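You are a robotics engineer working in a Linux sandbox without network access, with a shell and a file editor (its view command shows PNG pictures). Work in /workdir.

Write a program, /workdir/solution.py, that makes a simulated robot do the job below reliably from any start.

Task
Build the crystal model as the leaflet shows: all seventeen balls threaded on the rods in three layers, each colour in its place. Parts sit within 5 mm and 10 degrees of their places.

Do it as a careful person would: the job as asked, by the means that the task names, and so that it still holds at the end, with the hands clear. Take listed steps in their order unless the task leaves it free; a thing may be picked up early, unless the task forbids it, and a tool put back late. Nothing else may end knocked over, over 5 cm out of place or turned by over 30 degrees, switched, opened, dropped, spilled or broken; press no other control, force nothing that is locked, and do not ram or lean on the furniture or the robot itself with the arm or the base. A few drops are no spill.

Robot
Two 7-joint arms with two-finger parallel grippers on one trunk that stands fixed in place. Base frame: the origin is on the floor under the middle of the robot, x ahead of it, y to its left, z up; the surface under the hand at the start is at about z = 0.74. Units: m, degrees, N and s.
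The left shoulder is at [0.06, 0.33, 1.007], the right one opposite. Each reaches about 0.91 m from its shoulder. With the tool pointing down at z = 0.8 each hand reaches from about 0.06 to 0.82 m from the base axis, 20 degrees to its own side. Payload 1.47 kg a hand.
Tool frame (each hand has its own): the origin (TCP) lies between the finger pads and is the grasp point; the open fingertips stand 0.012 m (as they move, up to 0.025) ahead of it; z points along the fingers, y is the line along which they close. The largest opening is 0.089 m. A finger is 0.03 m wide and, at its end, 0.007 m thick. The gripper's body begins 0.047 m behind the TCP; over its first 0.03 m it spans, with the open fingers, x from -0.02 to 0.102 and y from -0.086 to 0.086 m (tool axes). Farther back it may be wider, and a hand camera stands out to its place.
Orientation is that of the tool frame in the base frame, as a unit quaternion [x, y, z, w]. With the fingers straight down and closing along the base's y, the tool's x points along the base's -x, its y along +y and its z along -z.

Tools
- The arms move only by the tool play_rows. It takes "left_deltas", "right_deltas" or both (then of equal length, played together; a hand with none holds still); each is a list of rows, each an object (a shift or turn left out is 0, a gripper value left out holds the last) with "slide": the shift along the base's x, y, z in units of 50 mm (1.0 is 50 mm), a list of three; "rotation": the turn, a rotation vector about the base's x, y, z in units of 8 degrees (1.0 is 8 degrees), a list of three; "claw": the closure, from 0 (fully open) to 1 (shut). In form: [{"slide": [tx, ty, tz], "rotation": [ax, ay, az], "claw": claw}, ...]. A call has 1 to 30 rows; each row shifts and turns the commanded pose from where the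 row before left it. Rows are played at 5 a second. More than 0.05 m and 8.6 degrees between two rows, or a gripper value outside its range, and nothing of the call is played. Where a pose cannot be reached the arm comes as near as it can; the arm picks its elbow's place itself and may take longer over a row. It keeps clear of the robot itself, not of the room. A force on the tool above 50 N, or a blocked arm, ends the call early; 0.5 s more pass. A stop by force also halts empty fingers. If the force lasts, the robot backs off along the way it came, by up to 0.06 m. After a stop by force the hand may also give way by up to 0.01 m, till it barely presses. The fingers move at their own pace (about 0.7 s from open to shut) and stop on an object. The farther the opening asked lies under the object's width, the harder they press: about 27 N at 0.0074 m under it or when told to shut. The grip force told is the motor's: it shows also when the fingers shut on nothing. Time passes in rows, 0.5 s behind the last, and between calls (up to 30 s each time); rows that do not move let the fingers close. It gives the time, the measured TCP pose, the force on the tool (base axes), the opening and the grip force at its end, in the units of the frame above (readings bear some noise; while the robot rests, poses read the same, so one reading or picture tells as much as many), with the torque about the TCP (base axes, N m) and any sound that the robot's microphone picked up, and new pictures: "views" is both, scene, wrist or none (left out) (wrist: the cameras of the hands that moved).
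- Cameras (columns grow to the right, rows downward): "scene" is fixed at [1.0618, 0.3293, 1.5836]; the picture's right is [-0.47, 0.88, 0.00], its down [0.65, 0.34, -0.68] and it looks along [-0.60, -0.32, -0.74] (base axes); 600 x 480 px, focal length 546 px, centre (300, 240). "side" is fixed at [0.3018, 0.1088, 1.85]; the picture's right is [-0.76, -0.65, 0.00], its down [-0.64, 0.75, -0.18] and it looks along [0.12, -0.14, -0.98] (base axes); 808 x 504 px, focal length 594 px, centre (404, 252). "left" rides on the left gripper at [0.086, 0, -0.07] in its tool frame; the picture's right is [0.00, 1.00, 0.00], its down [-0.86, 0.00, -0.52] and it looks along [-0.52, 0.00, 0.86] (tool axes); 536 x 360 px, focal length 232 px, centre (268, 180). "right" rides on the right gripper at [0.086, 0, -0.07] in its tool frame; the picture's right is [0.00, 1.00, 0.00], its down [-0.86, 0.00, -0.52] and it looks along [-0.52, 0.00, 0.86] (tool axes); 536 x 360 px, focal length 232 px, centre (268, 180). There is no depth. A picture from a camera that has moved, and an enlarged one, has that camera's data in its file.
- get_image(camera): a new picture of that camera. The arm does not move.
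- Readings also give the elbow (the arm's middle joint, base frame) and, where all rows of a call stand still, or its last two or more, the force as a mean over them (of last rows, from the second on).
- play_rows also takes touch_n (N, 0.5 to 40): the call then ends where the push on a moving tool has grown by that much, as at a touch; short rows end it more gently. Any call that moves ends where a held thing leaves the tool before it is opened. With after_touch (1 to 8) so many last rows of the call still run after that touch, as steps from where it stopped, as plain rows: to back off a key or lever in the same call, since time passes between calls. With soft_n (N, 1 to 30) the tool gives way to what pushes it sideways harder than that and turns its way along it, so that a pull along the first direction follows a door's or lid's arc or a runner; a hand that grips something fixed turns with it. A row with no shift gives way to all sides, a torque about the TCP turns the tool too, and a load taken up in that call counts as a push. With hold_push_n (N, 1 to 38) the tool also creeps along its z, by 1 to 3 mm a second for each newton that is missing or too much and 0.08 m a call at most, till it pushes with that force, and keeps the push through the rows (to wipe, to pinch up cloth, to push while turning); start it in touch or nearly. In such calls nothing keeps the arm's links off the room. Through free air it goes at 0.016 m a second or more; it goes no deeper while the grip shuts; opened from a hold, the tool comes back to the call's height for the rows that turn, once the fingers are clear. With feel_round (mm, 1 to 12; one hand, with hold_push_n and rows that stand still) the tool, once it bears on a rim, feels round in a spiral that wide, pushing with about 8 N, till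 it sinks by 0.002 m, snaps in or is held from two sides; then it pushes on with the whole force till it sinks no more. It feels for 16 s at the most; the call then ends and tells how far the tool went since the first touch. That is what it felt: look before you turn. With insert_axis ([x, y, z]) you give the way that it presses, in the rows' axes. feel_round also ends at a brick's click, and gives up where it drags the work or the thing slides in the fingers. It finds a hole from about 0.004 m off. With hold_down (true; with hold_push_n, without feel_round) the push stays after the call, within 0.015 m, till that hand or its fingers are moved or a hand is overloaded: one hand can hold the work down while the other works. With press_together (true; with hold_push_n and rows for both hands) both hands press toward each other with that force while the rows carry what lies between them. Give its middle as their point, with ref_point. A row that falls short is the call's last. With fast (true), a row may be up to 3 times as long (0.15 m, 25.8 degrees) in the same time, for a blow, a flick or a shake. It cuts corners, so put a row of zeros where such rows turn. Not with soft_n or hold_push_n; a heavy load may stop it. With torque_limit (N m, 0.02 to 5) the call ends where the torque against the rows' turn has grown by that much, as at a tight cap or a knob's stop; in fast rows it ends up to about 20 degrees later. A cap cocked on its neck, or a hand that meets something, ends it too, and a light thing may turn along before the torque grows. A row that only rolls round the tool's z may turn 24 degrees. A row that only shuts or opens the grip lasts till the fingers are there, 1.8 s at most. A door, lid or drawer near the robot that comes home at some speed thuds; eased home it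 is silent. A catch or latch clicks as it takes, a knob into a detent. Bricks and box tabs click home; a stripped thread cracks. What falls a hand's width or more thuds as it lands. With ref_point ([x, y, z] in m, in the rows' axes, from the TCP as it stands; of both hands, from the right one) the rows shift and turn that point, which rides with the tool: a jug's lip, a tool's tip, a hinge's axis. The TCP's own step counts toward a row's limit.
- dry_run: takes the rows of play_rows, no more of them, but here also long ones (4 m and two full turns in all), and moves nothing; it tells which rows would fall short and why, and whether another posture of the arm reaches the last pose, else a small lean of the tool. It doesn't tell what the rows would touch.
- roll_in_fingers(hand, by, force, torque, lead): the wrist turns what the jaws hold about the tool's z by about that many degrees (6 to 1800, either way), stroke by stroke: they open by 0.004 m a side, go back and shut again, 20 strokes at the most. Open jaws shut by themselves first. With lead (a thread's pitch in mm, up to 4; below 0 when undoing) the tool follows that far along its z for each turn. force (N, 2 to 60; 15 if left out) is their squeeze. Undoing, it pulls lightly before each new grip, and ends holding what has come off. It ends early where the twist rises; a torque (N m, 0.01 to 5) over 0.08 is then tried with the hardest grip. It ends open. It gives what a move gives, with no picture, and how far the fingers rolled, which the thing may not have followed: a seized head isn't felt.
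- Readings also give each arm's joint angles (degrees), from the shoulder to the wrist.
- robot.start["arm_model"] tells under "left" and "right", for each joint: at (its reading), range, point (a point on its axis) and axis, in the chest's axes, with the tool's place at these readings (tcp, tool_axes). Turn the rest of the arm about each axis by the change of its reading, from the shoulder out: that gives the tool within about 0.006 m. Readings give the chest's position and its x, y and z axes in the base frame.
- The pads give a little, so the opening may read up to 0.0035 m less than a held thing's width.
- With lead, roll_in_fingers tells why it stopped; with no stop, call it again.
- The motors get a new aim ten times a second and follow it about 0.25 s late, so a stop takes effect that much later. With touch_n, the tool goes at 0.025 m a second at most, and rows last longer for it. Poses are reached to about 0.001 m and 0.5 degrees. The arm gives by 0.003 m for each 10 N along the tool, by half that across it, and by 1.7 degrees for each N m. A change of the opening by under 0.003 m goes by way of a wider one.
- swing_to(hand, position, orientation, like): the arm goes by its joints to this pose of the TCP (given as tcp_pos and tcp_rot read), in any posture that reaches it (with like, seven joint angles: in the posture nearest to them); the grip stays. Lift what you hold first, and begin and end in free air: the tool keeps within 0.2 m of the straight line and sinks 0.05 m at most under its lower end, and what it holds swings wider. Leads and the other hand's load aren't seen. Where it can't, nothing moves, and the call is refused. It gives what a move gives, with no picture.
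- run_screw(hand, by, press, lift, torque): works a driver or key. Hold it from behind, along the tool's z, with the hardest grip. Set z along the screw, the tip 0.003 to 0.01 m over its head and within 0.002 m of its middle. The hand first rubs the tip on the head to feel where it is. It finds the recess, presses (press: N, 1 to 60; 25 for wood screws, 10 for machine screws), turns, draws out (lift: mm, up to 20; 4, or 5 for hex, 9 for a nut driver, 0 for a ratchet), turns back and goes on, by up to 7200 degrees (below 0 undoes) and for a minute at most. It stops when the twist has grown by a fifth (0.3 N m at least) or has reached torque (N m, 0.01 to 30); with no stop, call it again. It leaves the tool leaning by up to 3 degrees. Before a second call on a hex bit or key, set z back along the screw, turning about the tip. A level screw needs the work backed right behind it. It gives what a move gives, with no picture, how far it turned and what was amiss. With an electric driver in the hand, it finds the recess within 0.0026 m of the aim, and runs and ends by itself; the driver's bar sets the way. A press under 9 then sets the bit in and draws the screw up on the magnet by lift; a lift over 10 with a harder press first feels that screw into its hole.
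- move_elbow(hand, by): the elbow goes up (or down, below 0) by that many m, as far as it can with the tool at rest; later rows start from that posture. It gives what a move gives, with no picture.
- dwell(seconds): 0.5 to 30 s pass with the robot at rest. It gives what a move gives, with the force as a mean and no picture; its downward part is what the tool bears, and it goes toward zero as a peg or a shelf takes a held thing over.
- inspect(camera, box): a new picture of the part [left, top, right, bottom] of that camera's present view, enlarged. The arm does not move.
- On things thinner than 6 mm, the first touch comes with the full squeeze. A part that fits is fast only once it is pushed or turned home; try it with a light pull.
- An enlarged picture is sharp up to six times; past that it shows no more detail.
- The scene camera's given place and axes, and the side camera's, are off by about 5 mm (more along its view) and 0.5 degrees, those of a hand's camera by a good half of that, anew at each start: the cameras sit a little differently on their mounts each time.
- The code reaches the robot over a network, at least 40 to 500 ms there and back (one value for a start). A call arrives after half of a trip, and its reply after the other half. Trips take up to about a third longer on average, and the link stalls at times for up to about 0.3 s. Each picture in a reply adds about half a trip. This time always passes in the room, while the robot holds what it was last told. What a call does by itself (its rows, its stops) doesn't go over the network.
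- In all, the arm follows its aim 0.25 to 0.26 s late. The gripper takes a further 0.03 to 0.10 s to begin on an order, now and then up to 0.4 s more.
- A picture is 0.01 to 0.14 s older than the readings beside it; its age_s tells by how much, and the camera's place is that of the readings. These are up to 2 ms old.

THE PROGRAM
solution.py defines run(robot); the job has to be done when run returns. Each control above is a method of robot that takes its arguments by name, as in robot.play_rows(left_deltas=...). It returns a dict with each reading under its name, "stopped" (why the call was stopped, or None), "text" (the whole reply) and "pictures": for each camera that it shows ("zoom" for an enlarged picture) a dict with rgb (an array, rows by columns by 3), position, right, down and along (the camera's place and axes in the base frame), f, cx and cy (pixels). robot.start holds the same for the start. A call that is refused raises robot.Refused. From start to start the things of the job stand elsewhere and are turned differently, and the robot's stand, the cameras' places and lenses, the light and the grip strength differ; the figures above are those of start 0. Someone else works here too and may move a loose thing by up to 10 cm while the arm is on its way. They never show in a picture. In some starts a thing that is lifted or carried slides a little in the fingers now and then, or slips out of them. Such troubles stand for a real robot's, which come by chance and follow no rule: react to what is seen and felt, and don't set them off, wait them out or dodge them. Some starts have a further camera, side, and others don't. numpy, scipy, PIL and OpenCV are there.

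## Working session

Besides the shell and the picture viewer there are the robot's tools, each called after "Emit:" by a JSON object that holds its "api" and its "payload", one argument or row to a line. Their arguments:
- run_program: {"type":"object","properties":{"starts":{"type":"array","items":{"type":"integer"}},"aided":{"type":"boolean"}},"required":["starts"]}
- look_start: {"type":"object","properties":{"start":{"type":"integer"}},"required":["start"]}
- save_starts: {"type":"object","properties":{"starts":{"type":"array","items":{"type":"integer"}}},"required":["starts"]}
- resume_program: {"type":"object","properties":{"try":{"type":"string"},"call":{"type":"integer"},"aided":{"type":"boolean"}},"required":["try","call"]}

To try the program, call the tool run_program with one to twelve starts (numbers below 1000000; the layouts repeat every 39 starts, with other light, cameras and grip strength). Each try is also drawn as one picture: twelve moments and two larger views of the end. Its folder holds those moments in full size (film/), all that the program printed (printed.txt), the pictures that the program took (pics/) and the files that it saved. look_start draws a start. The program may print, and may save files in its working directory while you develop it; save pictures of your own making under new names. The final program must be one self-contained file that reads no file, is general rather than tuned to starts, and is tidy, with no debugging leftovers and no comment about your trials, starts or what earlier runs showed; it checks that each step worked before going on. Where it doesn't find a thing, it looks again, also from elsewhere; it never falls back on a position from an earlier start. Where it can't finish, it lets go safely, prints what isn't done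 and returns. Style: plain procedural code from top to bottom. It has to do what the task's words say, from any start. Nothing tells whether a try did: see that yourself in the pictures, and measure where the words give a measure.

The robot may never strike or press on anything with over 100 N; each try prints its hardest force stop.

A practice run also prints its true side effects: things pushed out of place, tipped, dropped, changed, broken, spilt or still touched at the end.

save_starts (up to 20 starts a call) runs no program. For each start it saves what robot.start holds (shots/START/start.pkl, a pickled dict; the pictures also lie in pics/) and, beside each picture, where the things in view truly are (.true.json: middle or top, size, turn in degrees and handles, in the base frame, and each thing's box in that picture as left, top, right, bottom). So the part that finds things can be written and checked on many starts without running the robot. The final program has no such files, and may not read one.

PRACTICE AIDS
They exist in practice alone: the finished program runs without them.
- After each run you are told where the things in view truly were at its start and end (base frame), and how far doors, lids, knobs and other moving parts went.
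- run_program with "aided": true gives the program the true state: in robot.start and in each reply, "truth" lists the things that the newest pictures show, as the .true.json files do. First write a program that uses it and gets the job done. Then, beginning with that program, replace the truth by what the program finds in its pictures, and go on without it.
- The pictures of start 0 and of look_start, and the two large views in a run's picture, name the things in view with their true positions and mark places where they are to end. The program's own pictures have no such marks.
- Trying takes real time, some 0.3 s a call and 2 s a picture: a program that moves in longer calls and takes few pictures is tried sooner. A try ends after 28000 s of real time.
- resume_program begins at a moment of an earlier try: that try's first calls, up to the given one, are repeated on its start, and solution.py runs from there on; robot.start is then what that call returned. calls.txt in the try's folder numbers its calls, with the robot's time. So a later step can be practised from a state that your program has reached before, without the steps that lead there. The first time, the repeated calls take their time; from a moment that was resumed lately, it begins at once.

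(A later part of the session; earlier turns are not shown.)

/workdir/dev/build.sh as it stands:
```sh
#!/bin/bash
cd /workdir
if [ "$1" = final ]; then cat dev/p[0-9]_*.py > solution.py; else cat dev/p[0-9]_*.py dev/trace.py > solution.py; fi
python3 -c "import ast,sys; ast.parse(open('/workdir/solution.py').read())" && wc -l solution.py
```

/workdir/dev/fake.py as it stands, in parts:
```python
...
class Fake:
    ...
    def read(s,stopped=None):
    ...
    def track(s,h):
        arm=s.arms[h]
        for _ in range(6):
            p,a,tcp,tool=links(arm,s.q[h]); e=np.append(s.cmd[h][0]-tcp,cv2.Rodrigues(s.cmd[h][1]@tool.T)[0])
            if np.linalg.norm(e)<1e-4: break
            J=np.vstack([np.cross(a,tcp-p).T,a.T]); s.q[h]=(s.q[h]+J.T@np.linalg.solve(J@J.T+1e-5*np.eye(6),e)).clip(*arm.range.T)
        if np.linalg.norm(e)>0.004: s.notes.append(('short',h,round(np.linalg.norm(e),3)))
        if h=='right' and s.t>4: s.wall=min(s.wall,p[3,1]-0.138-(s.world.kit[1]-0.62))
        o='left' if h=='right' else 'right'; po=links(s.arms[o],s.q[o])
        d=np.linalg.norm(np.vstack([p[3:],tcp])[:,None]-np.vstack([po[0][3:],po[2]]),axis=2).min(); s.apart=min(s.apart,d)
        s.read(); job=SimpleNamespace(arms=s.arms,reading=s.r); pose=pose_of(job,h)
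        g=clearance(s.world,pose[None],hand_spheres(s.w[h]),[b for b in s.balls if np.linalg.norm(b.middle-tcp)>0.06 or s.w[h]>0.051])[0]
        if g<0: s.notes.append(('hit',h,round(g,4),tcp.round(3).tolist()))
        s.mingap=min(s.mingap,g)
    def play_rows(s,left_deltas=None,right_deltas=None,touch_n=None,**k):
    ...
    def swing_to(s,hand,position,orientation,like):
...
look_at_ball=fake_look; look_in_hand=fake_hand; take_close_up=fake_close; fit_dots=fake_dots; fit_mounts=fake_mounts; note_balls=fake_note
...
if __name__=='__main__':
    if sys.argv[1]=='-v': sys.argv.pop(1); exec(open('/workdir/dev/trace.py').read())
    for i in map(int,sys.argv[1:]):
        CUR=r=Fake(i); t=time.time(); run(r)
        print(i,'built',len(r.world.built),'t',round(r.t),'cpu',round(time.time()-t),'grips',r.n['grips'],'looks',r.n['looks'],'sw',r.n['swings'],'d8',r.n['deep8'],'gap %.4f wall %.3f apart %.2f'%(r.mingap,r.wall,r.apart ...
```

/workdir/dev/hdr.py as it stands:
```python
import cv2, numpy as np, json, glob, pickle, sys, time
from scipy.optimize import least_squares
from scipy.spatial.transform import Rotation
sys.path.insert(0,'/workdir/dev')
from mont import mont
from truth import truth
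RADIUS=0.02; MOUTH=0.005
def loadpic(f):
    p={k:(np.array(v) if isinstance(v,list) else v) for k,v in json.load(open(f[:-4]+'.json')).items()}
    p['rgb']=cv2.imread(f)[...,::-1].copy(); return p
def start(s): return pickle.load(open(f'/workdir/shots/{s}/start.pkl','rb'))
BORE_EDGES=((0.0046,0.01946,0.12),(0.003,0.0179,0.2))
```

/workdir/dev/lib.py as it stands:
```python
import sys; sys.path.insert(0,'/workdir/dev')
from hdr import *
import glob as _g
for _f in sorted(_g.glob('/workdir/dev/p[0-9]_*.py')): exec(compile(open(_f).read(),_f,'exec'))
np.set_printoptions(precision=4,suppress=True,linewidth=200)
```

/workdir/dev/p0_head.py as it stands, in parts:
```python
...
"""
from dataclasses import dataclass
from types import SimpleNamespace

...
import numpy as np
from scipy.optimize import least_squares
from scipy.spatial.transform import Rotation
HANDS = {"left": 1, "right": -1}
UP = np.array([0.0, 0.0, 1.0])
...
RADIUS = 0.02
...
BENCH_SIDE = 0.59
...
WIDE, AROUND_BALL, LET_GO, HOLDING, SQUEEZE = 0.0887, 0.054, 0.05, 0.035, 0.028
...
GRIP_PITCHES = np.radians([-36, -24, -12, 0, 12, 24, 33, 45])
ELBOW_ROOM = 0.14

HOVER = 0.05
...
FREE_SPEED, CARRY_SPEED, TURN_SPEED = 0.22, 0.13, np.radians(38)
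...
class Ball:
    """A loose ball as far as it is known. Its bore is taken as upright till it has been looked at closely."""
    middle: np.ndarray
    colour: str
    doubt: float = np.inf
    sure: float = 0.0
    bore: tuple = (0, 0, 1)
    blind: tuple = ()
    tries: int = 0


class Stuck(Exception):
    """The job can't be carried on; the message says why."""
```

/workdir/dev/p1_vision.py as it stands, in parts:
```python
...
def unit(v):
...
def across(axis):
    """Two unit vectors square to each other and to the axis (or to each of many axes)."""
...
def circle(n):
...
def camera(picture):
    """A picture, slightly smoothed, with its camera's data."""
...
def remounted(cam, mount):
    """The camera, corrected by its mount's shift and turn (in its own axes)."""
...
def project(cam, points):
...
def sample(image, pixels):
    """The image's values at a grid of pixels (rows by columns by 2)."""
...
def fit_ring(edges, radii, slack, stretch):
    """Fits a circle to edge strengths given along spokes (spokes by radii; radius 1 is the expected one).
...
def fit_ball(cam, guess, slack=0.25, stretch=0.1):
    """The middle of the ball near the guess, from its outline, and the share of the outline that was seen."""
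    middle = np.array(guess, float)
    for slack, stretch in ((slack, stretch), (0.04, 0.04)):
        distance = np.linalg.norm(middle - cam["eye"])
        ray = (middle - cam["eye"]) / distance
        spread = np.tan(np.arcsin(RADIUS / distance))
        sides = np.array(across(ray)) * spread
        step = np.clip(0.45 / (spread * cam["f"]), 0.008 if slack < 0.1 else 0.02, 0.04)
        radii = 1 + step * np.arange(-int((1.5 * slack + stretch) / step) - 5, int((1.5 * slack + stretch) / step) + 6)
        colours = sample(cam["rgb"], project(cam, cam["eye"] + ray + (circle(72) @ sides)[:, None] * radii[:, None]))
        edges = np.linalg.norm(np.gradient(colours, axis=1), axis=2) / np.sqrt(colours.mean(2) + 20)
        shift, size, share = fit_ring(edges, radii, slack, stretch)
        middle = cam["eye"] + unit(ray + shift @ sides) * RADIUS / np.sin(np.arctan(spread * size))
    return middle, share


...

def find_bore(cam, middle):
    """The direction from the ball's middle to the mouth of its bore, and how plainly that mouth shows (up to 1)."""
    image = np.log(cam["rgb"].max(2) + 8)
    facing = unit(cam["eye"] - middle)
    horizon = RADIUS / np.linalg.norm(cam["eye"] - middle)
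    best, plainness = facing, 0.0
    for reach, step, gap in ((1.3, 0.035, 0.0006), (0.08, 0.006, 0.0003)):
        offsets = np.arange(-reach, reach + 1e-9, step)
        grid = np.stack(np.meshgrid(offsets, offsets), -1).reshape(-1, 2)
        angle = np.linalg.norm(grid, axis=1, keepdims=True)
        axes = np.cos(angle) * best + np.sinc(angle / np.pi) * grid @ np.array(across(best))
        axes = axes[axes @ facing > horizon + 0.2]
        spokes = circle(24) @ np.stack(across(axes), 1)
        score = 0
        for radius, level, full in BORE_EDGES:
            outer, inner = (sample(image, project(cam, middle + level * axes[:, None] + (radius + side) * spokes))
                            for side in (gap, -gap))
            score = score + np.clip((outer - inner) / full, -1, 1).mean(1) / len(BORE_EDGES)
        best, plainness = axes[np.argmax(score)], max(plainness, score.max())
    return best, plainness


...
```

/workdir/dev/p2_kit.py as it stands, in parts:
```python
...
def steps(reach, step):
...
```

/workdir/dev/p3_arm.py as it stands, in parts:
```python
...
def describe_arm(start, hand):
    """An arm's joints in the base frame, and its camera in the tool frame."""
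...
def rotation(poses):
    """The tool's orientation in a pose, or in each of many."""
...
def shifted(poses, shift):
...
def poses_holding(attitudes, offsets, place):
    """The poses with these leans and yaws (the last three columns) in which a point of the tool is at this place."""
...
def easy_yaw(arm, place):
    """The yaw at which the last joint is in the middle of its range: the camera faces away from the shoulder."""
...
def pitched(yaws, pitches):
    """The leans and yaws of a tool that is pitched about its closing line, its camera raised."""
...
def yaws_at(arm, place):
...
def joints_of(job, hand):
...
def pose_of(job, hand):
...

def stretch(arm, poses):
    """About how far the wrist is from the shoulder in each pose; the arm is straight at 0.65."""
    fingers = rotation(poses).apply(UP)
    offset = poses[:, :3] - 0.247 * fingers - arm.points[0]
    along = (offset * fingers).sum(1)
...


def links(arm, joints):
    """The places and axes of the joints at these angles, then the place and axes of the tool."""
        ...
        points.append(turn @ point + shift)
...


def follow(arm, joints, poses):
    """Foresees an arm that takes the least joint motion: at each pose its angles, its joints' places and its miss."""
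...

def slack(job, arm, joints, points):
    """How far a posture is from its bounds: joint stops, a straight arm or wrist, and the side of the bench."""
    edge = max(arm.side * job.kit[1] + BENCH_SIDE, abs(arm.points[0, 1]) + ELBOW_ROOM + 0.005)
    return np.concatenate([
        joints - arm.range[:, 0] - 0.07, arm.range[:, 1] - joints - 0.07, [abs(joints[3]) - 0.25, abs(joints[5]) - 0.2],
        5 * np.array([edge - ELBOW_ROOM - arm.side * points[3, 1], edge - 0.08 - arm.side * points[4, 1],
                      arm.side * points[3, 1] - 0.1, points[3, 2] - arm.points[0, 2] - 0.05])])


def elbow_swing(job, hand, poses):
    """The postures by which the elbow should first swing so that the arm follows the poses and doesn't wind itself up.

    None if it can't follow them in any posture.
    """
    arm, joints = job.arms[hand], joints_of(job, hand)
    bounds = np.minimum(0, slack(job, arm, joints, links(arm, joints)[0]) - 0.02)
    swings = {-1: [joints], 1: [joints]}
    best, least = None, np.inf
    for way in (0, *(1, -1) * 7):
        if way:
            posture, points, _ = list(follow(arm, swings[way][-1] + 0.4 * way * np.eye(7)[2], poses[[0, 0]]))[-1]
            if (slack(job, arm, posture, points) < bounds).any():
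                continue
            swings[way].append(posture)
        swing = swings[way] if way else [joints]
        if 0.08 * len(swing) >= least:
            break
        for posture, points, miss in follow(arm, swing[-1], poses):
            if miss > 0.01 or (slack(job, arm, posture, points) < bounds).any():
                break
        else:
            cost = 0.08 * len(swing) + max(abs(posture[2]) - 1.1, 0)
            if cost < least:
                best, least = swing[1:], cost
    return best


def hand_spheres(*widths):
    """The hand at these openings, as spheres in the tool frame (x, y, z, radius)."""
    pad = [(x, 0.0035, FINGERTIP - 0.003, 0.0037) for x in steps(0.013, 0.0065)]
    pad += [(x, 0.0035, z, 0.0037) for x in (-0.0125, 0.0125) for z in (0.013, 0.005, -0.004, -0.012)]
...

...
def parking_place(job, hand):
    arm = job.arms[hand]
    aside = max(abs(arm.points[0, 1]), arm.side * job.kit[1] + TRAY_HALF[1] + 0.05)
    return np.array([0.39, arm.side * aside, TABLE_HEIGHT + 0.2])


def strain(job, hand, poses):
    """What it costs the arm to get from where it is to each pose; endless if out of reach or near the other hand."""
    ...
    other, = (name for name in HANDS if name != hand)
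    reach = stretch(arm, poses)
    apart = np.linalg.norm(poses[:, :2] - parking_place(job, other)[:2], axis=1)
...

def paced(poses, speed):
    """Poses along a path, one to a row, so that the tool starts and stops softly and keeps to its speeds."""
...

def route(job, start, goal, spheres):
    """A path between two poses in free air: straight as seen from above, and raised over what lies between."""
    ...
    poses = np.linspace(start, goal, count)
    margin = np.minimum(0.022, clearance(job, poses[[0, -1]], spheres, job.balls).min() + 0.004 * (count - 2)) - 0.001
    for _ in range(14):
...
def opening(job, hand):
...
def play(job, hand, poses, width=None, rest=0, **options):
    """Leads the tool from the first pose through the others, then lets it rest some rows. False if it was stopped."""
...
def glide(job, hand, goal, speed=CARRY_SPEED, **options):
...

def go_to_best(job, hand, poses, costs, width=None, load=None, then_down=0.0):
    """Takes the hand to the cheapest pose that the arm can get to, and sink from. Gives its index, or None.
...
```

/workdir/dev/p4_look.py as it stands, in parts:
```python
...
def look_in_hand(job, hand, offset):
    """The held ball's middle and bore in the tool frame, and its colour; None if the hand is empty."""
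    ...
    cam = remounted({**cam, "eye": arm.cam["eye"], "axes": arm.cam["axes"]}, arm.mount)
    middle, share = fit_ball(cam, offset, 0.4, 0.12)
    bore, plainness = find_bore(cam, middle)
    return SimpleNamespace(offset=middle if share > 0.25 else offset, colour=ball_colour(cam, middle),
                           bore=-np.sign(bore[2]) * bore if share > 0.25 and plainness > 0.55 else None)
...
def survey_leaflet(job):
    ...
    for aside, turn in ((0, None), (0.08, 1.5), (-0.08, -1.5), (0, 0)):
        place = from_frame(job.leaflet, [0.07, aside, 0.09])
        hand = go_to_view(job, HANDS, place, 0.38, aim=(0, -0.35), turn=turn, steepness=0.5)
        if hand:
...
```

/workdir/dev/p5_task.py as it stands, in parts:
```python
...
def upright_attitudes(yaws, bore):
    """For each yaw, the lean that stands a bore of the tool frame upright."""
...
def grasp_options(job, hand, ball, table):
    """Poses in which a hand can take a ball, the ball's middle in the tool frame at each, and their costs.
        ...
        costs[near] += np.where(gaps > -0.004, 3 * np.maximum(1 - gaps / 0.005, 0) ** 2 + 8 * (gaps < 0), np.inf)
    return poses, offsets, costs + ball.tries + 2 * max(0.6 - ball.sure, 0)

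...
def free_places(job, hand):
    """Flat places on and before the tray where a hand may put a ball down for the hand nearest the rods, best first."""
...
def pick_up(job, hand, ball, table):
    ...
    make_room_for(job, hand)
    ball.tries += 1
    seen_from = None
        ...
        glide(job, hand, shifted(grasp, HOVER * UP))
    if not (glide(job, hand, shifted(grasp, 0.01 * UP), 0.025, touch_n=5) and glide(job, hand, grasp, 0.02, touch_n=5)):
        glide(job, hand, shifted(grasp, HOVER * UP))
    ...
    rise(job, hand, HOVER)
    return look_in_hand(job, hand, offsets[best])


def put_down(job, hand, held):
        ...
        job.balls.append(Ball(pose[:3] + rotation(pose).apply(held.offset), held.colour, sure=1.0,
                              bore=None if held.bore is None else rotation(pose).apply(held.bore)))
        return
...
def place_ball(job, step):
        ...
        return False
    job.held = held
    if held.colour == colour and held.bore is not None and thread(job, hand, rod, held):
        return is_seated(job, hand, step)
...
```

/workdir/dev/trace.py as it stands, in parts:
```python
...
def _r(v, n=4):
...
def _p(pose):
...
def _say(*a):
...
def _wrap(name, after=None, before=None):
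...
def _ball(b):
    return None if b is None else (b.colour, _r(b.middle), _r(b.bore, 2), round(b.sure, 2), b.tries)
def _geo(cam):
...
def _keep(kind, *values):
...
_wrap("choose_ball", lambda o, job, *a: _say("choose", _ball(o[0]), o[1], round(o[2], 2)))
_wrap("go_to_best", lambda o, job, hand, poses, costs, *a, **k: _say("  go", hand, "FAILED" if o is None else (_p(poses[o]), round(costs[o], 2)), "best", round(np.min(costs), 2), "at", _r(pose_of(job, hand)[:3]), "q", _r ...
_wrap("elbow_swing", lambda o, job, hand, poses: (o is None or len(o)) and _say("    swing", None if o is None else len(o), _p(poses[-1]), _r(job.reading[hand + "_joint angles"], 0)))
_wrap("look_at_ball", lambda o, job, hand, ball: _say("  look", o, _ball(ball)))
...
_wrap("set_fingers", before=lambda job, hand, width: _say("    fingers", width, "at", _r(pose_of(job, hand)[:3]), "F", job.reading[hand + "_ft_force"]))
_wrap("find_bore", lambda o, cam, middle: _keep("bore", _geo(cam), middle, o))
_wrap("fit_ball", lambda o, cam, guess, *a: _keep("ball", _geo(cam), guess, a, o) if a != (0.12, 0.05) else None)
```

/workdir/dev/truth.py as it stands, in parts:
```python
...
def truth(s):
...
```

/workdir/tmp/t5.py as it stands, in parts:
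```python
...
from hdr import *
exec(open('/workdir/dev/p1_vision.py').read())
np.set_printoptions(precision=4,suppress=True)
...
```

View /workdir/tmp/a.png

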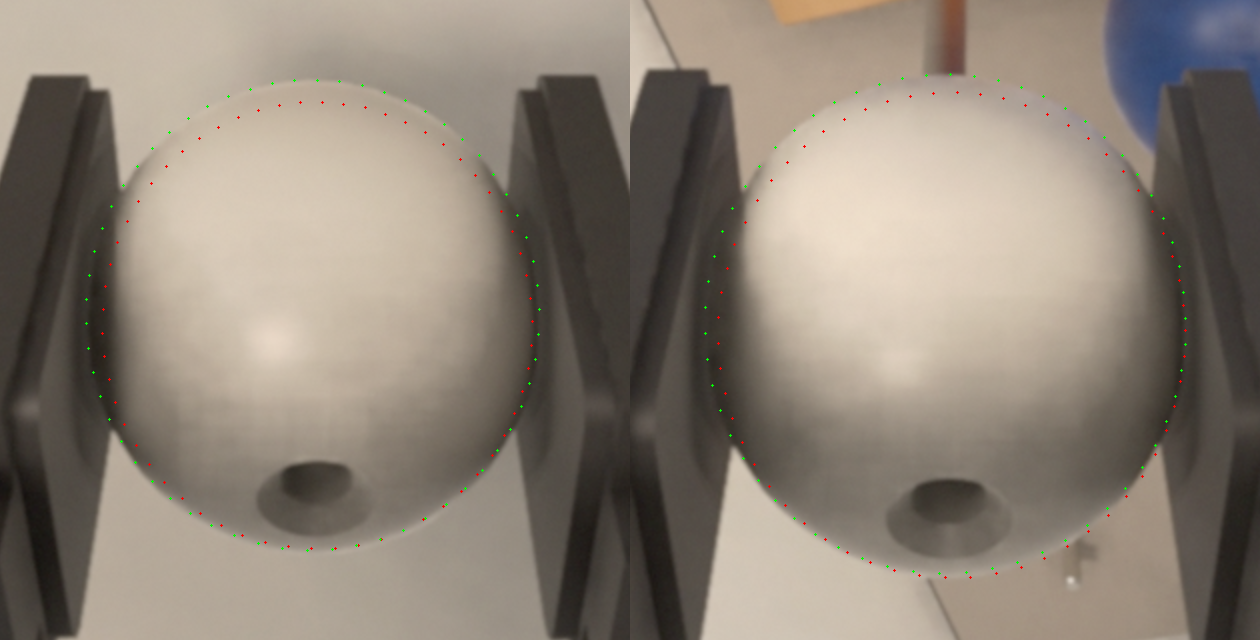

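```bash
cd /workdir && grep -B12 -m1 "FAILED" tmp/v27.txt | grep -E "go|swing" | cut -c1-200; cat > tmp/t.py <<'EOF'
exec(open('/workdir/dev/lib.py').read())
from scipy.ndimage import median_filter, uniform_filter1d
D='/workdir/runs/009_start0/pics/'
def fit2(cam, guess, slack=0.25, stretch=0.1, win=7):
    middle = np.array(guess, float)
    for slack, stretch in ((slack, stretch), (0.04, 0.04)):
        distance = np.linalg.norm(middle - cam["eye"])
        ray = (middle - cam["eye"]) / distance
        spread = np.tan(np.arcsin(RADIUS / distance))
        sides = np.array(across(ray)) * spread
        step = np.clip(0.45 / (spread * cam["f"]), 0.008 if slack < 0.1 else 0.015, 0.04)
        radii = 1 + step * np.arange(-int((1.5 * slack + stretch) / step) - 5, int((1.5 * slack + stretch) / step) + 6)
        colours = sample(cam["rgb"], project(cam, cam["eye"] + ray + (circle(72) @ sides)[:, None] * radii[:, None]))
        g=np.gradient(colours, axis=1)
        w=2*int(round(win/(step*spread*cam['f'])))+1
        g=g-median_filter(g,(1,w,1),mode='nearest')
        edges = np.linalg.norm(g, axis=2) / np.sqrt(colours.mean(2) + 20)
        shift, size, share = fit_ring(edges, radii, slack, stretch)
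        middle = cam["eye"] + unit(ray + shift @ sides) * RADIUS / np.sin(np.arctan(spread * size))
    return middle, share
s=start(0); arms={h:describe_arm(s,h) for h in HANDS}
M={'left':np.array([-1.1, -2.8, -3.1, 0.0, 0.4, -1.1])/1000,'right':np.array([0.5, -0.3, -5.0, -3.2, -7.0, -0.2])/1000}
rng=np.random.default_rng(0)
for n,h,off in [(46,'left',(-3.8,0,12.6)),(66,'left',(-1.6,0,11)),(233,'left',(-6,0,12.5)),(259,'left',(-6,0,12.5)),(350,'right',(-4.7,0,17)),(405,'right',(0,0,11)),(407,'right',(0,0,11))]:
    cam=camera(loadpic(D+'%03d_zoom.png'%n)); arm=arms[h]
    cam=remounted({**cam,'eye':arm.cam['eye'],'axes':arm.cam['axes']},M[h])
    G=np.array(off)/1000+rng.normal(0,1,(8,3))*[0.003,0.0005,0.003]
    out=[]
    for f in (fit_ball,lambda *a:fit2(*a,win=5),lambda *a:fit2(*a,win=8)):
        t=time.time(); R=[f(cam,g,0.3,0.1) for g in G]; m=np.array([r[0] for r in R])*1000
        out+=[np.median(m,0).round(1),np.ptp(m,axis=0).max().round(1),round(np.mean([r[1] for r in R]),2),'|']
    print(n,*out,round((time.time()-t)/8,2))
EOF
python3 tmp/t.py
```

```text
  75.4 p0   go left ([0.6564, 0.0662, 0.9448, 0.0, 0.0, 279.0], (0.68)) best 0.68 at [0.6563, 0.0662, 0.9449] q [53.0, 50.0, -54.0, 63.0, 38.0, 83.0, 106.0] 
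  81.2 p0   go left ([0.6526, 0.0092, 1.0881, 4.0, -30.0, 188.0], (0.42)) best 0.42 at [0.6527, 0.0092, 1.0881] q [73.0, 32.0, -55.0, 78.0, 10.0, 57.0, 33.0] 
  84.2 p0   go left FAILED best 1.52 at [0.5532, 0.2553, 0.6165] q [5.0, 108.0, -31.0, -3.0, 33.0, 118.0, 42.0] 
46 [-3.9  0.4 12.5] 0.0 0.98 | [-3.8  0.4 12.5] 0.0 0.97 | [-3.9  0.4 12.5] 0.0 0.98 | 0.02
66 [-1.6  0.4 11. ] 0.0 0.96 | [-1.6  0.4 11. ] 0.0 0.93 | [-1.6  0.4 11. ] 0.0 0.94 | 0.02
233 [-6.4  0.4 12.7] 0.0 0.96 | [-6.4  0.4 12.7] 0.0 0.94 | [-6.4  0.4 12.7] 0.0 0.95 | 0.02
259 [-6.2  0.5 13.3] 0.0 0.75 | [-6.1  0.5 13.2] 0.0 0.76 | [-6.1  0.5 13.2] 0.1 0.76 | 0.02
350 [-4.8 -0.7 17.1] 0.0 0.79 | [-4.7 -0.7 17. ] 0.0 0.78 | [-4.8 -0.7 17.1] 0.0 0.78 | 0.02
405 [-4.3 -0.5 14.4] 6.1 0.55 | [ 0.4 -0.6 11.2] 0.0 0.81 | [ 0.4 -0.6 11.2] 0.0 0.79 | 0.02
407 [ 0.5 -0.8 11.1] 2.2 0.68 | [ 0.6 -0.7 10.9] 0.0 0.7 | [ 0.6 -0.7 11. ] 0.1 0.71 | 0.02
```

```bash
cd /workdir && python3 - <<'EOF'
def sub(p,a,b,new):
    s=open(p).read(); i=s.index(a); j=s.index(b,i) if b else len(s); open(p,'w').write(s[:i]+new+s[j:])
def rep(p,a,b):
    s=open(p).read(); assert s.count(a)==1,(p,a,s.count(a)); open(p,'w').write(s.replace(a,b))
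P0,P1,P2,P3,P4,P5=['dev/'+n for n in ('p0_head.py','p1_vision.py','p2_kit.py','p3_arm.py','p4_look.py','p5_task.py')]
rep(P0,"from dataclasses import dataclass\n","from dataclasses import dataclass\n")
rep(P0,"from scipy.optimize","from scipy.ndimage import median_filter\nfrom scipy.optimize")
rep(P0,"    tries: int = 0\n","    tried_by: tuple = ()\n")
rep(P1,"0.008 if slack < 0.1 else 0.02, 0.04)","0.008 if slack < 0.1 else 0.015, 0.04)")
rep(P1,"        edges = np.linalg.norm(np.gradient(colours, axis=1), axis=2) / np.sqrt(colours.mean(2) + 20)\n",
"""        slopes = np.gradient(colours, axis=1)
        shading = median_filter(slopes, (1, 2 * round(6 / (step * spread * cam["f"])) + 1, 1), mode="nearest")
        edges = np.linalg.norm(slopes - shading, axis=2) / np.sqrt(colours.mean(2) + 20)
""")
rep(P1,'''def find_bore(cam, middle):
    """The direction from the ball's middle to the mouth of its bore, and how plainly that mouth shows (up to 1)."""''',
'''def find_bore(cam, middle, shaded=(0, 0, 0)):
    """The direction from the ball's middle to the mouth of its bore, and how plainly that mouth shows (up to 1).

    The two sides of the ball that lie along the shaded direction are left out.
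    """''')
rep(P1,"axes = axes[axes @ facing > horizon + 0.2]","axes = axes[(axes @ facing > horizon + 0.2) & (np.abs(axes @ shaded) < 0.7)]")
sub(P3,'def slack','def hand_spheres','''def slack(job, arm, joints, points):
    """How far a posture is from its bounds: the joints' stops, a straight arm, the side of the bench and the trunk."""
    shoulder, elbow, wrist = points[[0, 3, 4]]
    edge = max(arm.side * job.kit[1] + BENCH_SIDE, abs(shoulder[1]) + ELBOW_ROOM + 0.005)
    return np.concatenate([
        joints - arm.range[:, 0] - 0.07, arm.range[:, 1] - joints - 0.07, [20 * (0.643 - np.linalg.norm(wrist - shoulder))],
        5 * np.array([edge - ELBOW_ROOM - arm.side * elbow[1], edge - 0.08 - arm.side * wrist[1],
                      arm.side * elbow[1] - 0.1, elbow[2] - shoulder[2] + 0.02])])


def end_posture(job, arm, joints, poses, bounds):
    """The angles with which an arm ends after following the poses; None if it can't do so smoothly and within bounds."""
    for posture, points, miss in follow(arm, joints, poses):
        if miss > 0.01 or np.abs(posture - joints).max() > 0.5 or (slack(job, arm, posture, points) < bounds).any():
            return None
        joints = posture
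    return joints


def elbow_swing(job, hand, poses):
    """The postures by which the elbow should first swing so that the arm follows the poses and doesn't wind itself up.

    None if it can't follow them in any posture.
    """
    arm, joints = job.arms[hand], joints_of(job, hand)
    bounds = np.minimum(0, slack(job, arm, joints, links(arm, joints)[0]) - 0.02)
    swings = {way: [joints] for way in (-1, 0, 1)}
    best, least = None, np.inf
    for way in (0, *(1, -1) * 7):
        swing = swings[way]
        if way:
            posture, points, _ = list(follow(arm, swing[-1] + 0.4 * way * np.eye(7)[2], poses[[0, 0]]))[-1]
            if (slack(job, arm, posture, points) < bounds).any():
                continue
            swing.append(posture)
        if 0.08 * len(swing) >= least:
            break
        end = end_posture(job, arm, swing[-1], poses, bounds)
        cost = np.inf if end is None else 0.08 * len(swing) + np.maximum(np.abs(end[[2, 4]]) - [1.1, 1.4], 0).sum()
        if cost < least:
            best, least = swing[1:], cost
    return best


''')
sub(P3,'def go_to_best',None,'''def plan_move(job, hand, poses, costs, width=None, load=None, then_down=0.0):
    """The move to the cheapest pose that the arm can get to, and sink from; None if there is none.

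    The fingers take the width on the way; load is the middle of the ball that they hold, in the tool frame.
    """
    start = pose_of(job, hand)
    spheres = hand_spheres(opening(job, hand), width or opening(job, hand))
    if load is not None:
        spheres = np.vstack([spheres, [*load, RADIUS]])
    costs = np.array(costs)
    for _ in range(16):
        best = np.argmin(costs)
        if np.isinf(costs[best]):
            break
        path = paced(route(job, start, poses[best], spheres), FREE_SPEED if load is None else CARRY_SPEED)
        swing = elbow_swing(job, hand, np.vstack([path, shifted(poses[best], -then_down * UP)]))
        if swing is not None:
            return SimpleNamespace(index=best, swing=swing, path=path, width=width)
        costs[np.linalg.norm((poses - poses[best]) * [5, 5, 5, 2, 2, 1], axis=1) < 0.3] = np.inf
    return None


def make_move(job, hand, move):
    """Carries a planned move out. False if the hand didn't arrive."""
    job.arms[hand].parked = False
    for posture in move.swing:
        job.reading = job.robot.swing_to(hand=hand, position=move.path[0, :3].tolist(), like=np.degrees(posture).tolist(),
                                         orientation=rotation(move.path[0]).as_quat().tolist())
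    path = np.vstack([pose_of(job, hand), move.path[1:]])
    return play(job, hand, path, move.width, rest=1) and np.linalg.norm(pose_of(job, hand)[:3] - path[-1, :3]) < 0.015


def go_to_best(job, hand, poses, costs, **options):
    """Takes the hand to the cheapest pose that it can get to, and gives that pose's index; None if it didn't arrive."""
    move = plan_move(job, hand, poses, costs, **options)
    return move.index if move and make_move(job, hand, move) else None


def park(job, hand):
    """Takes a hand back to its own side, out of the way. False if it doesn't get there."""
    arm, place = job.arms[hand], parking_place(job, hand)
    yaws = easy_yaw(arm, place) + np.radians(steps(120, 30))
    for shift in ((0, 0, 0), (0.03, 0, 0.06), (-0.04, 0, -0.04)):
        if not arm.parked:
            poses = poses_holding(pitched(yaws, 0 * yaws), np.zeros(3), place + shift)
            arm.parked = go_to_best(job, hand, poses, strain(job, hand, poses)) is not None
    return arm.parked


def make_room_for(job, hand):
    if not all(park(job, other) for other in HANDS if other != hand):
        raise Stuck("one arm could not make room for the other")
''')
rep(P4,"""    bore, plainness = find_bore(cam, middle)
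    return Simple""","""    bore, plainness = find_bore(cam, middle, shaded=(0, 1, 0))
    return Simple""")
rep(P4,"fit_ball(cam, offset, 0.4, 0.12)","fit_ball(cam, offset, 0.35, 0.1)")
rep(P4,"[0.07, aside, 0.09])","[0.07, aside, 0.11])")
rep(P4,"aim=(0, -0.35)","aim=(0, -0.2)")
rep(P5,"costs + ball.tries + 2 *","costs + 0.5 * len(ball.tried_by) + ball.tried_by.count(hand) + 2 *")
sub(P5,"    ball.tries += 1","    if not (glide(job, hand, shifted(grasp, 0.01",'''    ball.tried_by += (hand,)
    for looks in range(5):
        poses, offsets, costs = grasp_options(job, hand, ball, table)
        now = pose_of(job, hand)
        same = (np.linalg.norm(poses[:, 3:] - now[3:], axis=1) < 0.1) & (looks > 0)
        move = plan_move(job, hand, shifted(poses, HOVER * UP), costs - 0.4 * same, AROUND_BALL, then_down=HOVER)
        if move is None:
            return None
        best, grasp = move.index, poses[move.index]
        off = np.linalg.norm(grasp[:2] - now[:2]) if same[best] else np.inf
        if (off > 0.005 or move.swing) and not make_move(job, hand, move):
            return None
        if off < 0.03:
            break
        if not look_at_ball(job, hand, ball):
            return None
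    else:
        return None
''')
rep(P5,"""    return look_in_hand(job, hand, offsets[best])
""","""    held = look_in_hand(job, hand, offsets[best])
    if held:
        held.foreseen_bore = None if ball.bore is None else rotation(grasp).inv().apply(ball.bore)
    return held
""")
rep(P5,"""    arm = job.arms[hand]
    for place in free_places(job, hand)[:6]:
        upright = upright_attitudes(yaws_at(arm, place), -UP if held.bore is None else held.bore)
""","""    arm = job.arms[hand]
    bore = held.foreseen_bore if held.bore is None else held.bore
    for place in free_places(job, hand)[:6]:
        upright = upright_attitudes(yaws_at(arm, place), -UP if bore is None else -np.sign(bore[2]) * bore)
""")
rep(P5,"bore=None if held.bore is None else rotation(pose).apply(held.bore)))","bore=None if bore is None else rotation(pose).apply(bore)))")
rep(P5,"    job.held = held\n","")
rep('dev/trace.py',"b.tries)","len(b.tried_by))")
sub('dev/trace.py','_wrap("go_to_best"','_wrap("elbow_swing"','''_wrap("plan_move", lambda o, job, hand, poses, costs, *a, **k: _say("  plan", hand, "FAILED" if o is None else (_p(poses[o.index]), round(costs[o.index], 2)), "best", round(np.min(costs), 2)))
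_wrap("make_move", lambda o, job, hand, move: _say("  went", hand, "" if o else "FAILED", "at", _r(pose_of(job, hand)[:3]), "q", _r(job.reading[hand + "_joint angles"], 0)))
''')
rep('dev/trace.py','lambda o, cam, middle: _keep("bore"','lambda o, cam, middle, **k: _keep("bore"')
EOF
cat > dev/fakes.sh <<'EOF'
#!/bin/bash
cd /workdir; A=(); B=(); k=0
for s in "$@"; do if (( k++ % 2 )); then B+=($s); else A+=($s); fi; done
python3 dev/fake.py ${A[@]} > tmp/f0.txt 2>&1 & python3 dev/fake.py ${B[@]} > tmp/f1.txt 2>&1; wait; cat tmp/f0.txt tmp/f1.txt | sort -n
EOF
chmod +x dev/fakes.sh; dev/fakes.sh $(seq 0 38)
```

```text
0 built 17 t 600 cpu 11 grips 19 looks 21 sw 11 d8 4 gap -0.0012 wall -0.004 apart 0.29 short 0
Not done: 2 balls are not in place, because a ball could not be threaded.
1 built 17 t 551 cpu 9 grips 17 looks 17 sw 21 d8 2 gap -0.0008 wall 0.094 apart 0.25 short 0
2 built 17 t 605 cpu 11 grips 20 looks 21 sw 7 d8 4 gap -0.0023 wall 0.068 apart 0.26 short 0
3 built 17 t 614 cpu 11 grips 19 looks 23 sw 15 d8 5 gap 0.0010 wall 0.083 apart 0.30 short 0
4 built 17 t 593 cpu 13 grips 19 looks 20 sw 11 d8 4 gap -0.0021 wall 0.056 apart 0.28 short 0
5 built 17 t 595 cpu 12 grips 19 looks 21 sw 8 d8 6 gap -0.0017 wall 0.107 apart 0.28 short 0
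6 built 17 t 614 cpu 18 grips 20 looks 22 sw 10 d8 4 gap -0.0006 wall 0.114 apart 0.30 short 0
7 built 17 t 595 cpu 17 grips 18 looks 22 sw 15 d8 4 gap -0.0011 wall 0.114 apart 0.30 short 0
8 built 17 t 594 cpu 15 grips 19 looks 21 sw 9 d8 6 gap -0.0037 wall 0.039 apart 0.29 short 0
9 built 17 t 585 cpu 17 grips 19 looks 19 sw 10 d8 4 gap -0.0023 wall 0.067 apart 0.29 short 0
10 built 17 t 607 cpu 15 grips 19 looks 22 sw 14 d8 4 gap -0.0025 wall 0.042 apart 0.27 short 0
11 built 17 t 598 cpu 17 grips 19 looks 21 sw 10 d8 4 gap -0.0025 wall 0.035 apart 0.29 short 0
12 built 17 t 562 cpu 16 grips 18 looks 18 sw 14 d8 6 gap -0.0025 wall 0.039 apart 0.27 short 0
13 built 17 t 564 cpu 15 grips 18 looks 20 sw 14 d8 4 gap -0.0010 wall 0.074 apart 0.26 short 0
14 built 17 t 650 cpu 15 grips 20 looks 26 sw 18 d8 3 gap -0.0021 wall 0.040 apart 0.27 short 0
15 built 17 t 561 cpu 13 grips 18 looks 19 sw 6 d8 5 gap -0.0014 wall 0.064 apart 0.28 short 0
16 built 17 t 595 cpu 14 grips 19 looks 22 sw 8 d8 4 gap -0.0025 wall 0.042 apart 0.29 short 0
17 built 17 t 525 cpu 10 grips 17 looks 17 sw 7 d8 4 gap -0.0037 wall 0.044 apart 0.29 short 0
18 built 17 t 572 cpu 13 grips 18 looks 20 sw 12 d8 5 gap -0.0017 wall 0.054 apart 0.28 short 0
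19 built 17 t 590 cpu 15 grips 19 looks 22 sw 9 d8 4 gap -0.0007 wall 0.051 apart 0.26 short 0
20 built 15 t 798 cpu 45 grips 28 looks 29 sw 16 d8 3 gap -0.0002 wall 0.054 apart 0.31 short 0
21 built 17 t 612 cpu 14 grips 19 looks 23 sw 11 d8 4 gap -0.0025 wall 0.041 apart 0.26 short 0
22 built 17 t 538 cpu 15 grips 17 looks 17 sw 14 d8 1 gap 0.0011 wall 0.217 apart 0.27 short 0
23 built 17 t 648 cpu 17 grips 20 looks 23 sw 30 d8 4 gap -0.0005 wall 0.042 apart 0.27 short 0
24 built 17 t 554 cpu 18 grips 18 looks 19 sw 9 d8 5 gap -0.0011 wall 0.053 apart 0.25 short 0
25 built 17 t 560 cpu 17 grips 17 looks 17 sw 27 d8 1 gap -0.0015 wall 0.117 apart 0.24 short 0
26 built 17 t 559 cpu 16 grips 18 looks 18 sw 12 d8 5 gap 0.0010 wall 0.051 apart 0.28 short 0
27 built 17 t 581 cpu 17 grips 18 looks 20 sw 16 d8 3 gap -0.0022 wall 0.030 apart 0.29 short 0
28 built 17 t 592 cpu 19 grips 18 looks 21 sw 16 d8 5 gap -0.0011 wall 0.038 apart 0.27 short 0
29 built 17 t 577 cpu 18 grips 18 looks 18 sw 19 d8 5 gap -0.0018 wall 0.033 apart 0.30 short 0
30 built 17 t 556 cpu 16 grips 18 looks 19 sw 4 d8 5 gap -0.0018 wall 0.039 apart 0.28 short 0
31 built 17 t 619 cpu 17 grips 19 looks 24 sw 14 d8 5 gap -0.0024 wall 0.031 apart 0.31 short 0
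32 built 17 t 615 cpu 14 grips 19 looks 22 sw 16 d8 5 gap -0.0014 wall 0.072 apart 0.26 short 0
33 built 17 t 570 cpu 17 grips 18 looks 18 sw 18 d8 7 gap -0.0007 wall 0.038 apart 0.28 short 0
34 built 17 t 621 cpu 19 grips 20 looks 22 sw 7 d8 5 gap -0.0021 wall 0.040 apart 0.27 short 0
35 built 17 t 536 cpu 15 grips 17 looks 17 sw 11 d8 5 gap 0.0004 wall 0.120 apart 0.28 short 0
36 built 17 t 549 cpu 14 grips 18 looks 18 sw 6 d8 6 gap -0.0018 wall 0.042 apart 0.28 short 0
37 built 17 t 637 cpu 19 grips 20 looks 23 sw 20 d8 4 gap -0.0024 wall 0.047 apart 0.24 short 0
38 built 17 t 531 cpu 13 grips 17 looks 17 sw 11 d8 3 gap 0.0011 wall 0.050 apart 0.30 short 0
```

```bash
cd /workdir && python3 dev/fake.py -v 20 > tmp/v20.txt; grep -A22 -m1 "step 15" tmp/v20.txt | grep -v "swing None" | cut -c1-170; python3 dev/mont.py tmp/a.png 2 1 shots/20/pics/*scene.png shots/20/pics/*side.png; python3 -c "
exec(open('/workdir/dev/lib.py').read())
import numpy as np
P=np.array([t['centre'] for s in range(39) for t in truth(s)]); S=[s for s in range(39) for t in truth(s)]
d=np.hypot(P[:,0]-0.06,np.abs(P[:,1])-0.33)
for k in np.argsort(-d)[:6]: print(S[k],P[k],d[k].round(3))
for k in np.argsort(d)[:4]: print(S[k],P[k],d[k].round(3))
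print(P.min(0),P.max(0))
"
```

```text
 516.7 p0 === step 15 blue [-0.036, 0.02] known 2
 516.7 p0 choose ('blue', [0.902, 0.261, 0.7595], [0.0, 0.0, 1.0], 1, 0) left 3.98
 516.7 p0   plan left ([0.8978, 0.2629, 0.8226, -19.0, -41.0, 155.0], (5.48)) best 5.48
 521.5 p0   went left  at [0.8979, 0.263, 0.8226] q [12.0, 69.0, -18.0, 50.0, 64.0, 29.0, -62.0]
 521.5 p0   look True ('blue', [0.902, 0.261, 0.7595], [-0.0, -0.0, 1.0], 1, 1)
 521.5 p0   plan left ([0.8978, 0.2629, 0.8226, -19.0, -41.0, 155.0], (4.79)) best 4.79
 527.9 p0     fingers 0.028 at [0.8978, 0.2629, 0.7726] F [0.2, 0.1, -0.4]
 530.3 p0   in hand ('blue', [-6.0, -0.0, 12.5], [0.71, -0.0, -0.71]) was [-6.0, 0.0, 12.5] w 0.0395
 530.3 p0   plan left FAILED best inf
 530.3 p0 threaded False
 530.3 p0 put down
 530.3 p0     swing 2 [0.4558, 0.0718, 0.7726, -18.0, -41.0, 157.0] [12.0, 69.0, -18.0, 50.0, 64.0, 29.0, -62.0]
 530.3 p0   plan left ([0.4558, 0.0718, 0.8226, -18.0, -41.0, 157.0], (0.15)) best 0.15
 540.9 p0   went left  at [0.4558, 0.0718, 0.8225] q [-23.0, 57.0, 76.0, 147.0, 50.0, -69.0, -61.0]
 546.9 p0     fingers 0.05 at [0.4558, 0.0718, 0.7686] F [0.2, 0.1, -0.4]
 549.3 p0 === step 15 blue [-0.036, 0.02] known 2
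 549.3 p0 choose ('blue', [0.46, 0.07, 0.7555], [0.0, 0.0, 1.0], 1.0, 0) left 0.36
 549.3 p0   plan left ([0.46, 0.07, 0.821, 0.0, 0.0, 157.0], (1.86)) best 1.86
 551.7 p0   went left  at [0.46, 0.07, 0.821] q [-7.0, 66.0, 76.0, 92.0, 115.0, -77.0, -125.0]
 551.7 p0   look True ('blue', [0.46, 0.07, 0.7595], [0.0, 0.0, 1.0], 1, 1)
 551.7 p0   plan left ([0.46, 0.07, 0.819, 0.0, 0.0, 157.0], (1.26)) best 1.26
 558.1 p0     fingers 0.028 at [0.46, 0.0699, 0.769] F [0.2, 0.1, -0.4]
 560.5 p0   in hand ('blue', [-0.0, -0.0, 9.5], [0.0, -0.0, -1.0]) was [-0.0, 0.0, 9.5] w 0.0395
20 [0.902 0.261 0.759] 0.845
4 [ 0.792 -0.004  0.76 ] 0.801
25 [0.85  0.249 0.759] 0.794
9 [ 0.792 -0.027  0.759] 0.792
20 [ 0.788 -0.037  0.76 ] 0.785
5 [ 0.777 -0.012  0.76 ] 0.784
10 [ 0.298 -0.273  0.76 ] 0.245
27 [ 0.288 -0.222  0.76 ] 0.252
35 [ 0.321 -0.312  0.759] 0.262
8 [0.314 0.267 0.759] 0.262
[ 0.287 -0.557  0.759] [0.902 0.638 0.768]
```

View /workdir/tmp/a.png

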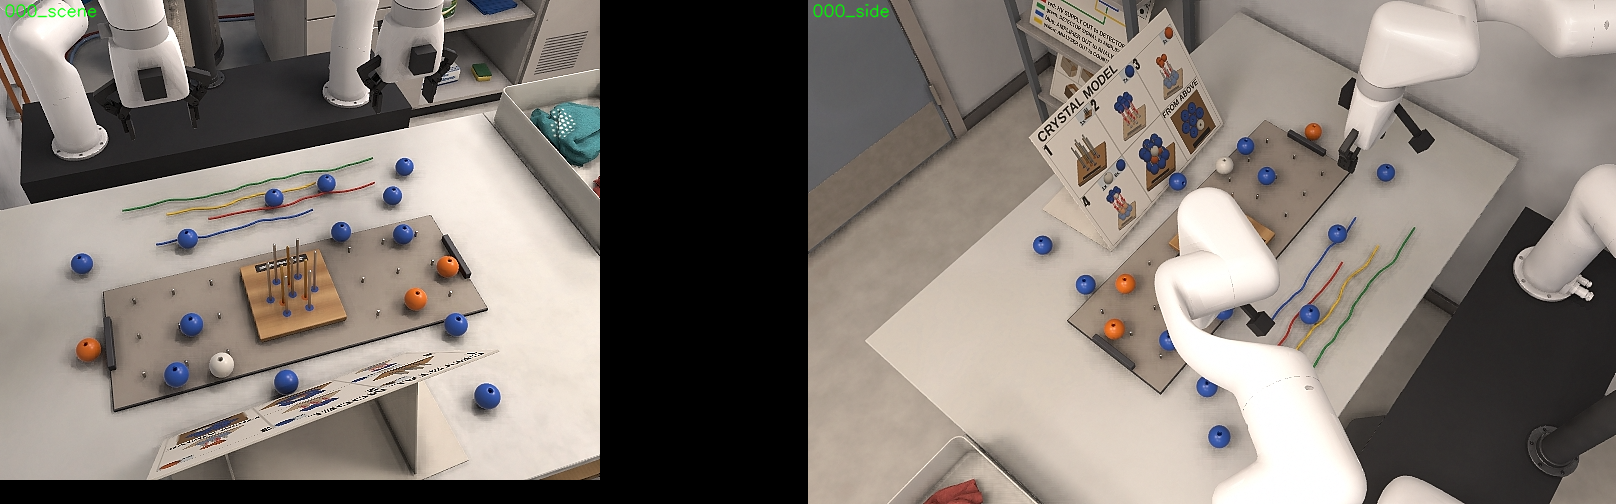

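```bash
cd /workdir && cat > dev/ed.py <<'EOF'
def sub(p,a,b,new):
    s=open(p).read(); i=s.index(a); j=s.index(b,i) if b else len(s); open(p,'w').write(s[:i]+new+s[j:])
def rep(p,a,b):
    s=open(p).read(); assert s.count(a)==1,(p,a,s.count(a)); open(p,'w').write(s.replace(a,b))
P0,P1,P2,P3,P4,P5=['/workdir/dev/'+n for n in ('p0_head.py','p1_vision.py','p2_kit.py','p3_arm.py','p4_look.py','p5_task.py')]
TR='/workdir/dev/trace.py'; FK='/workdir/dev/fake.py'
EOF
python3 - <<'EOF'
exec(open('/workdir/dev/ed.py').read())
sub(P3,'def stretch','def links','''def stretch_and_bend(arm, poses):
    """For each pose, with the elbow up: how far the wrist is from the shoulder, and the sine of its downward bend."""
    fingers = rotation(poses).apply(UP)
    offset = poses[:, :3] - WRIST_BEHIND * fingers - arm.points[0]
    wrist = offset - WRIST_ASIDE * unit(offset - (offset * fingers).sum(1, keepdims=True) * fingers)
    stretch = np.linalg.norm(wrist, axis=1)
    cosine = (stretch ** 2 + FOREARM ** 2 - UPPER_ARM ** 2) / (2 * FOREARM * stretch)
    slope = np.arcsin(wrist[:, 2] / stretch) - np.arccos(cosine.clip(-1, 1)) - FOREARM_KINK
    outward = (fingers[:, :2] * unit(wrist[:, :2])).sum(1)
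    return stretch, outward * np.sin(slope) - fingers[:, 2] * np.cos(slope)


''')
rep(P0,"ELBOW_ROOM = 0.14\n","""
# The arm: its links, and the room that its elbow needs.
UPPER_ARM, FOREARM, FOREARM_KINK = 0.298, 0.351, np.radians(12.7)
WRIST_BEHIND, WRIST_ASIDE = 0.247, 0.076
ELBOW_ROOM = 0.14
""")
sub(P3,"    reach = stretch(arm, poses)","def paced",'''    stretch, bend = stretch_and_bend(arm, poses)
    apart = np.linalg.norm(poses[:, :2] - parking_place(job, other)[:2], axis=1)
    cost = (10 * np.maximum(stretch - 0.6, 0) + 3 * np.maximum(0.4 - bend, 0) + 0.5 * arm.parked
            + 0.3 * np.linalg.norm(poses[:, :3] - now[:3], axis=1) + 0.1 * np.abs(poses[:, 5] - now[5])
            + 0.01 * (poses[:, 5] - easy_yaw(arm, poses[:, :3].mean(0))) ** 4)
    return np.where((stretch > 0.2) & (stretch < 0.638) & (bend > 0.17) & (apart > 0.28), cost, np.inf)


''')
rep(P3,'''the joints' stops, a straight arm, the side of the bench and the trunk."""''','''the joints' stops, a straight arm or wrist, the bench's side, the trunk."""''')
rep(P3,"arm.range[:, 1] - joints - 0.07, [20 * (0.643 - np.linalg.norm(wrist - shoulder))],\n","arm.range[:, 1] - joints - 0.07,\n        [20 * (0.643 - np.linalg.norm(wrist - shoulder)), joints[5] - 0.12],\n")
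sub(P3,'def route','    margin =','''def route(job, start, goal, spheres, righting):
    """A path between two poses in free air: straight as seen from above, and raised over what lies between.

    With a righting above 1, the tool stands more upright on the way than at its ends.
    """
    count = int(max(np.linalg.norm(goal[:2] - start[:2]) / 0.015, righting * np.linalg.norm(goal[3:] - start[3:]) / 0.1)) + 2
    poses, share = np.linspace(start, goal, count), np.linspace(0, 1, count)[:, None]
    poses[:, 3:5] = (1 - share) ** righting * start[3:5] + share ** righting * goal[3:5]
''')
sub(P3,"        path = paced(route(job, start","        costs[np.linalg",'''        for righting in (1, 4):
            path = paced(route(job, start, poses[best], spheres, righting), FREE_SPEED if load is None else CARRY_SPEED)
            swing = elbow_swing(job, hand, np.vstack([path, shifted(poses[best], -then_down * UP)]))
            if swing is not None:
                return SimpleNamespace(index=best, swing=swing, path=path, width=width)
''')
rep(FK,"s.mingap=min(s.mingap,g)","s.mingap=min(s.mingap,g); s.qmax=np.maximum(getattr(s,'qmax',0),np.abs(s.q[h]))")
rep(FK,"'short',sum","np.degrees(r.qmax[[2,4]]).round(),'short',sum")
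EOF
dev/fakes.sh $(seq 0 38) | awk '{ if ($3!=17 || $5>640 || $NF>0 || $7>22) print; n++; t+=$5 } END {print n, t/n}'; cat tmp/f0.txt tmp/f1.txt | sed 's/.*wall//' | tr '\n' ';' | sed 's/ apart//g; s/ short 0//g'
```

```text
14 built 17 t 662 cpu 19 grips 21 looks 27 sw 14 d8 5 gap -0.0022 wall 0.040 apart 0.27 [80. 60.] short 0
31 built 17 t 642 cpu 18 grips 20 looks 25 sw 14 d8 5 gap -0.0024 wall 0.034 apart 0.31 [65. 64.] short 0
39 586.923
 -0.004 0.29 [76. 50.]; 0.061 0.25 [69. 55.]; 0.056 0.28 [74. 62.]; 0.073 0.30 [77. 43.]; 0.035 0.29 [62. 52.]; 0.042 0.27 [68. 55.]; 0.038 0.27 [73. 69.]; 0.040 0.27 [80. 60.]; 0.039 0.29 [73. 52.]; 0.047 0.28 [72. 62.]; 0.054 0.31 [68. 60.]; 0.217 0.27 [64. 73.]; 0.045 0.25 [82. 58.]; 0.051 0.28 [65. 54.]; 0.033 0.29 [80. 63.]; 0.039 0.28 [61. 60.]; 0.059 0.25 [69. 46.]; 0.040 0.27 [66. 49.]; 0.044 0.28 [74. 54.]; 0.043 0.30 [73. 54.]; 0.094 0.25 [86. 60.]; 0.077 0.30 [87. 69.]; 0.107 0.28 [66. 67.]; 0.114 0.30 [71. 70.]; 0.067 0.29 [76. 70.]; 0.035 0.29 [65. 51.]; 0.099 0.26 [68. 47.]; 0.064 0.28 [68. 78.]; 0.036 0.29 [65. 47.]; 0.051 0.26 [71. 70.]; 0.035 0.24 [89. 74.]; 0.059 0.27 [70. 57.]; 0.117 0.24 [73. 65.]; 0.030 0.29 [68. 51.]; 0.041 0.30 [68. 52.]; 0.034 0.31 [65. 64.]; 0.037 0.28 [77. 44.]; 0.038 0.28 [80. 71.]; 0.047 0.27 [67. 74.];
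```

```bash
cd /workdir && dev/build.sh
```

```text
1216 solution.py
```

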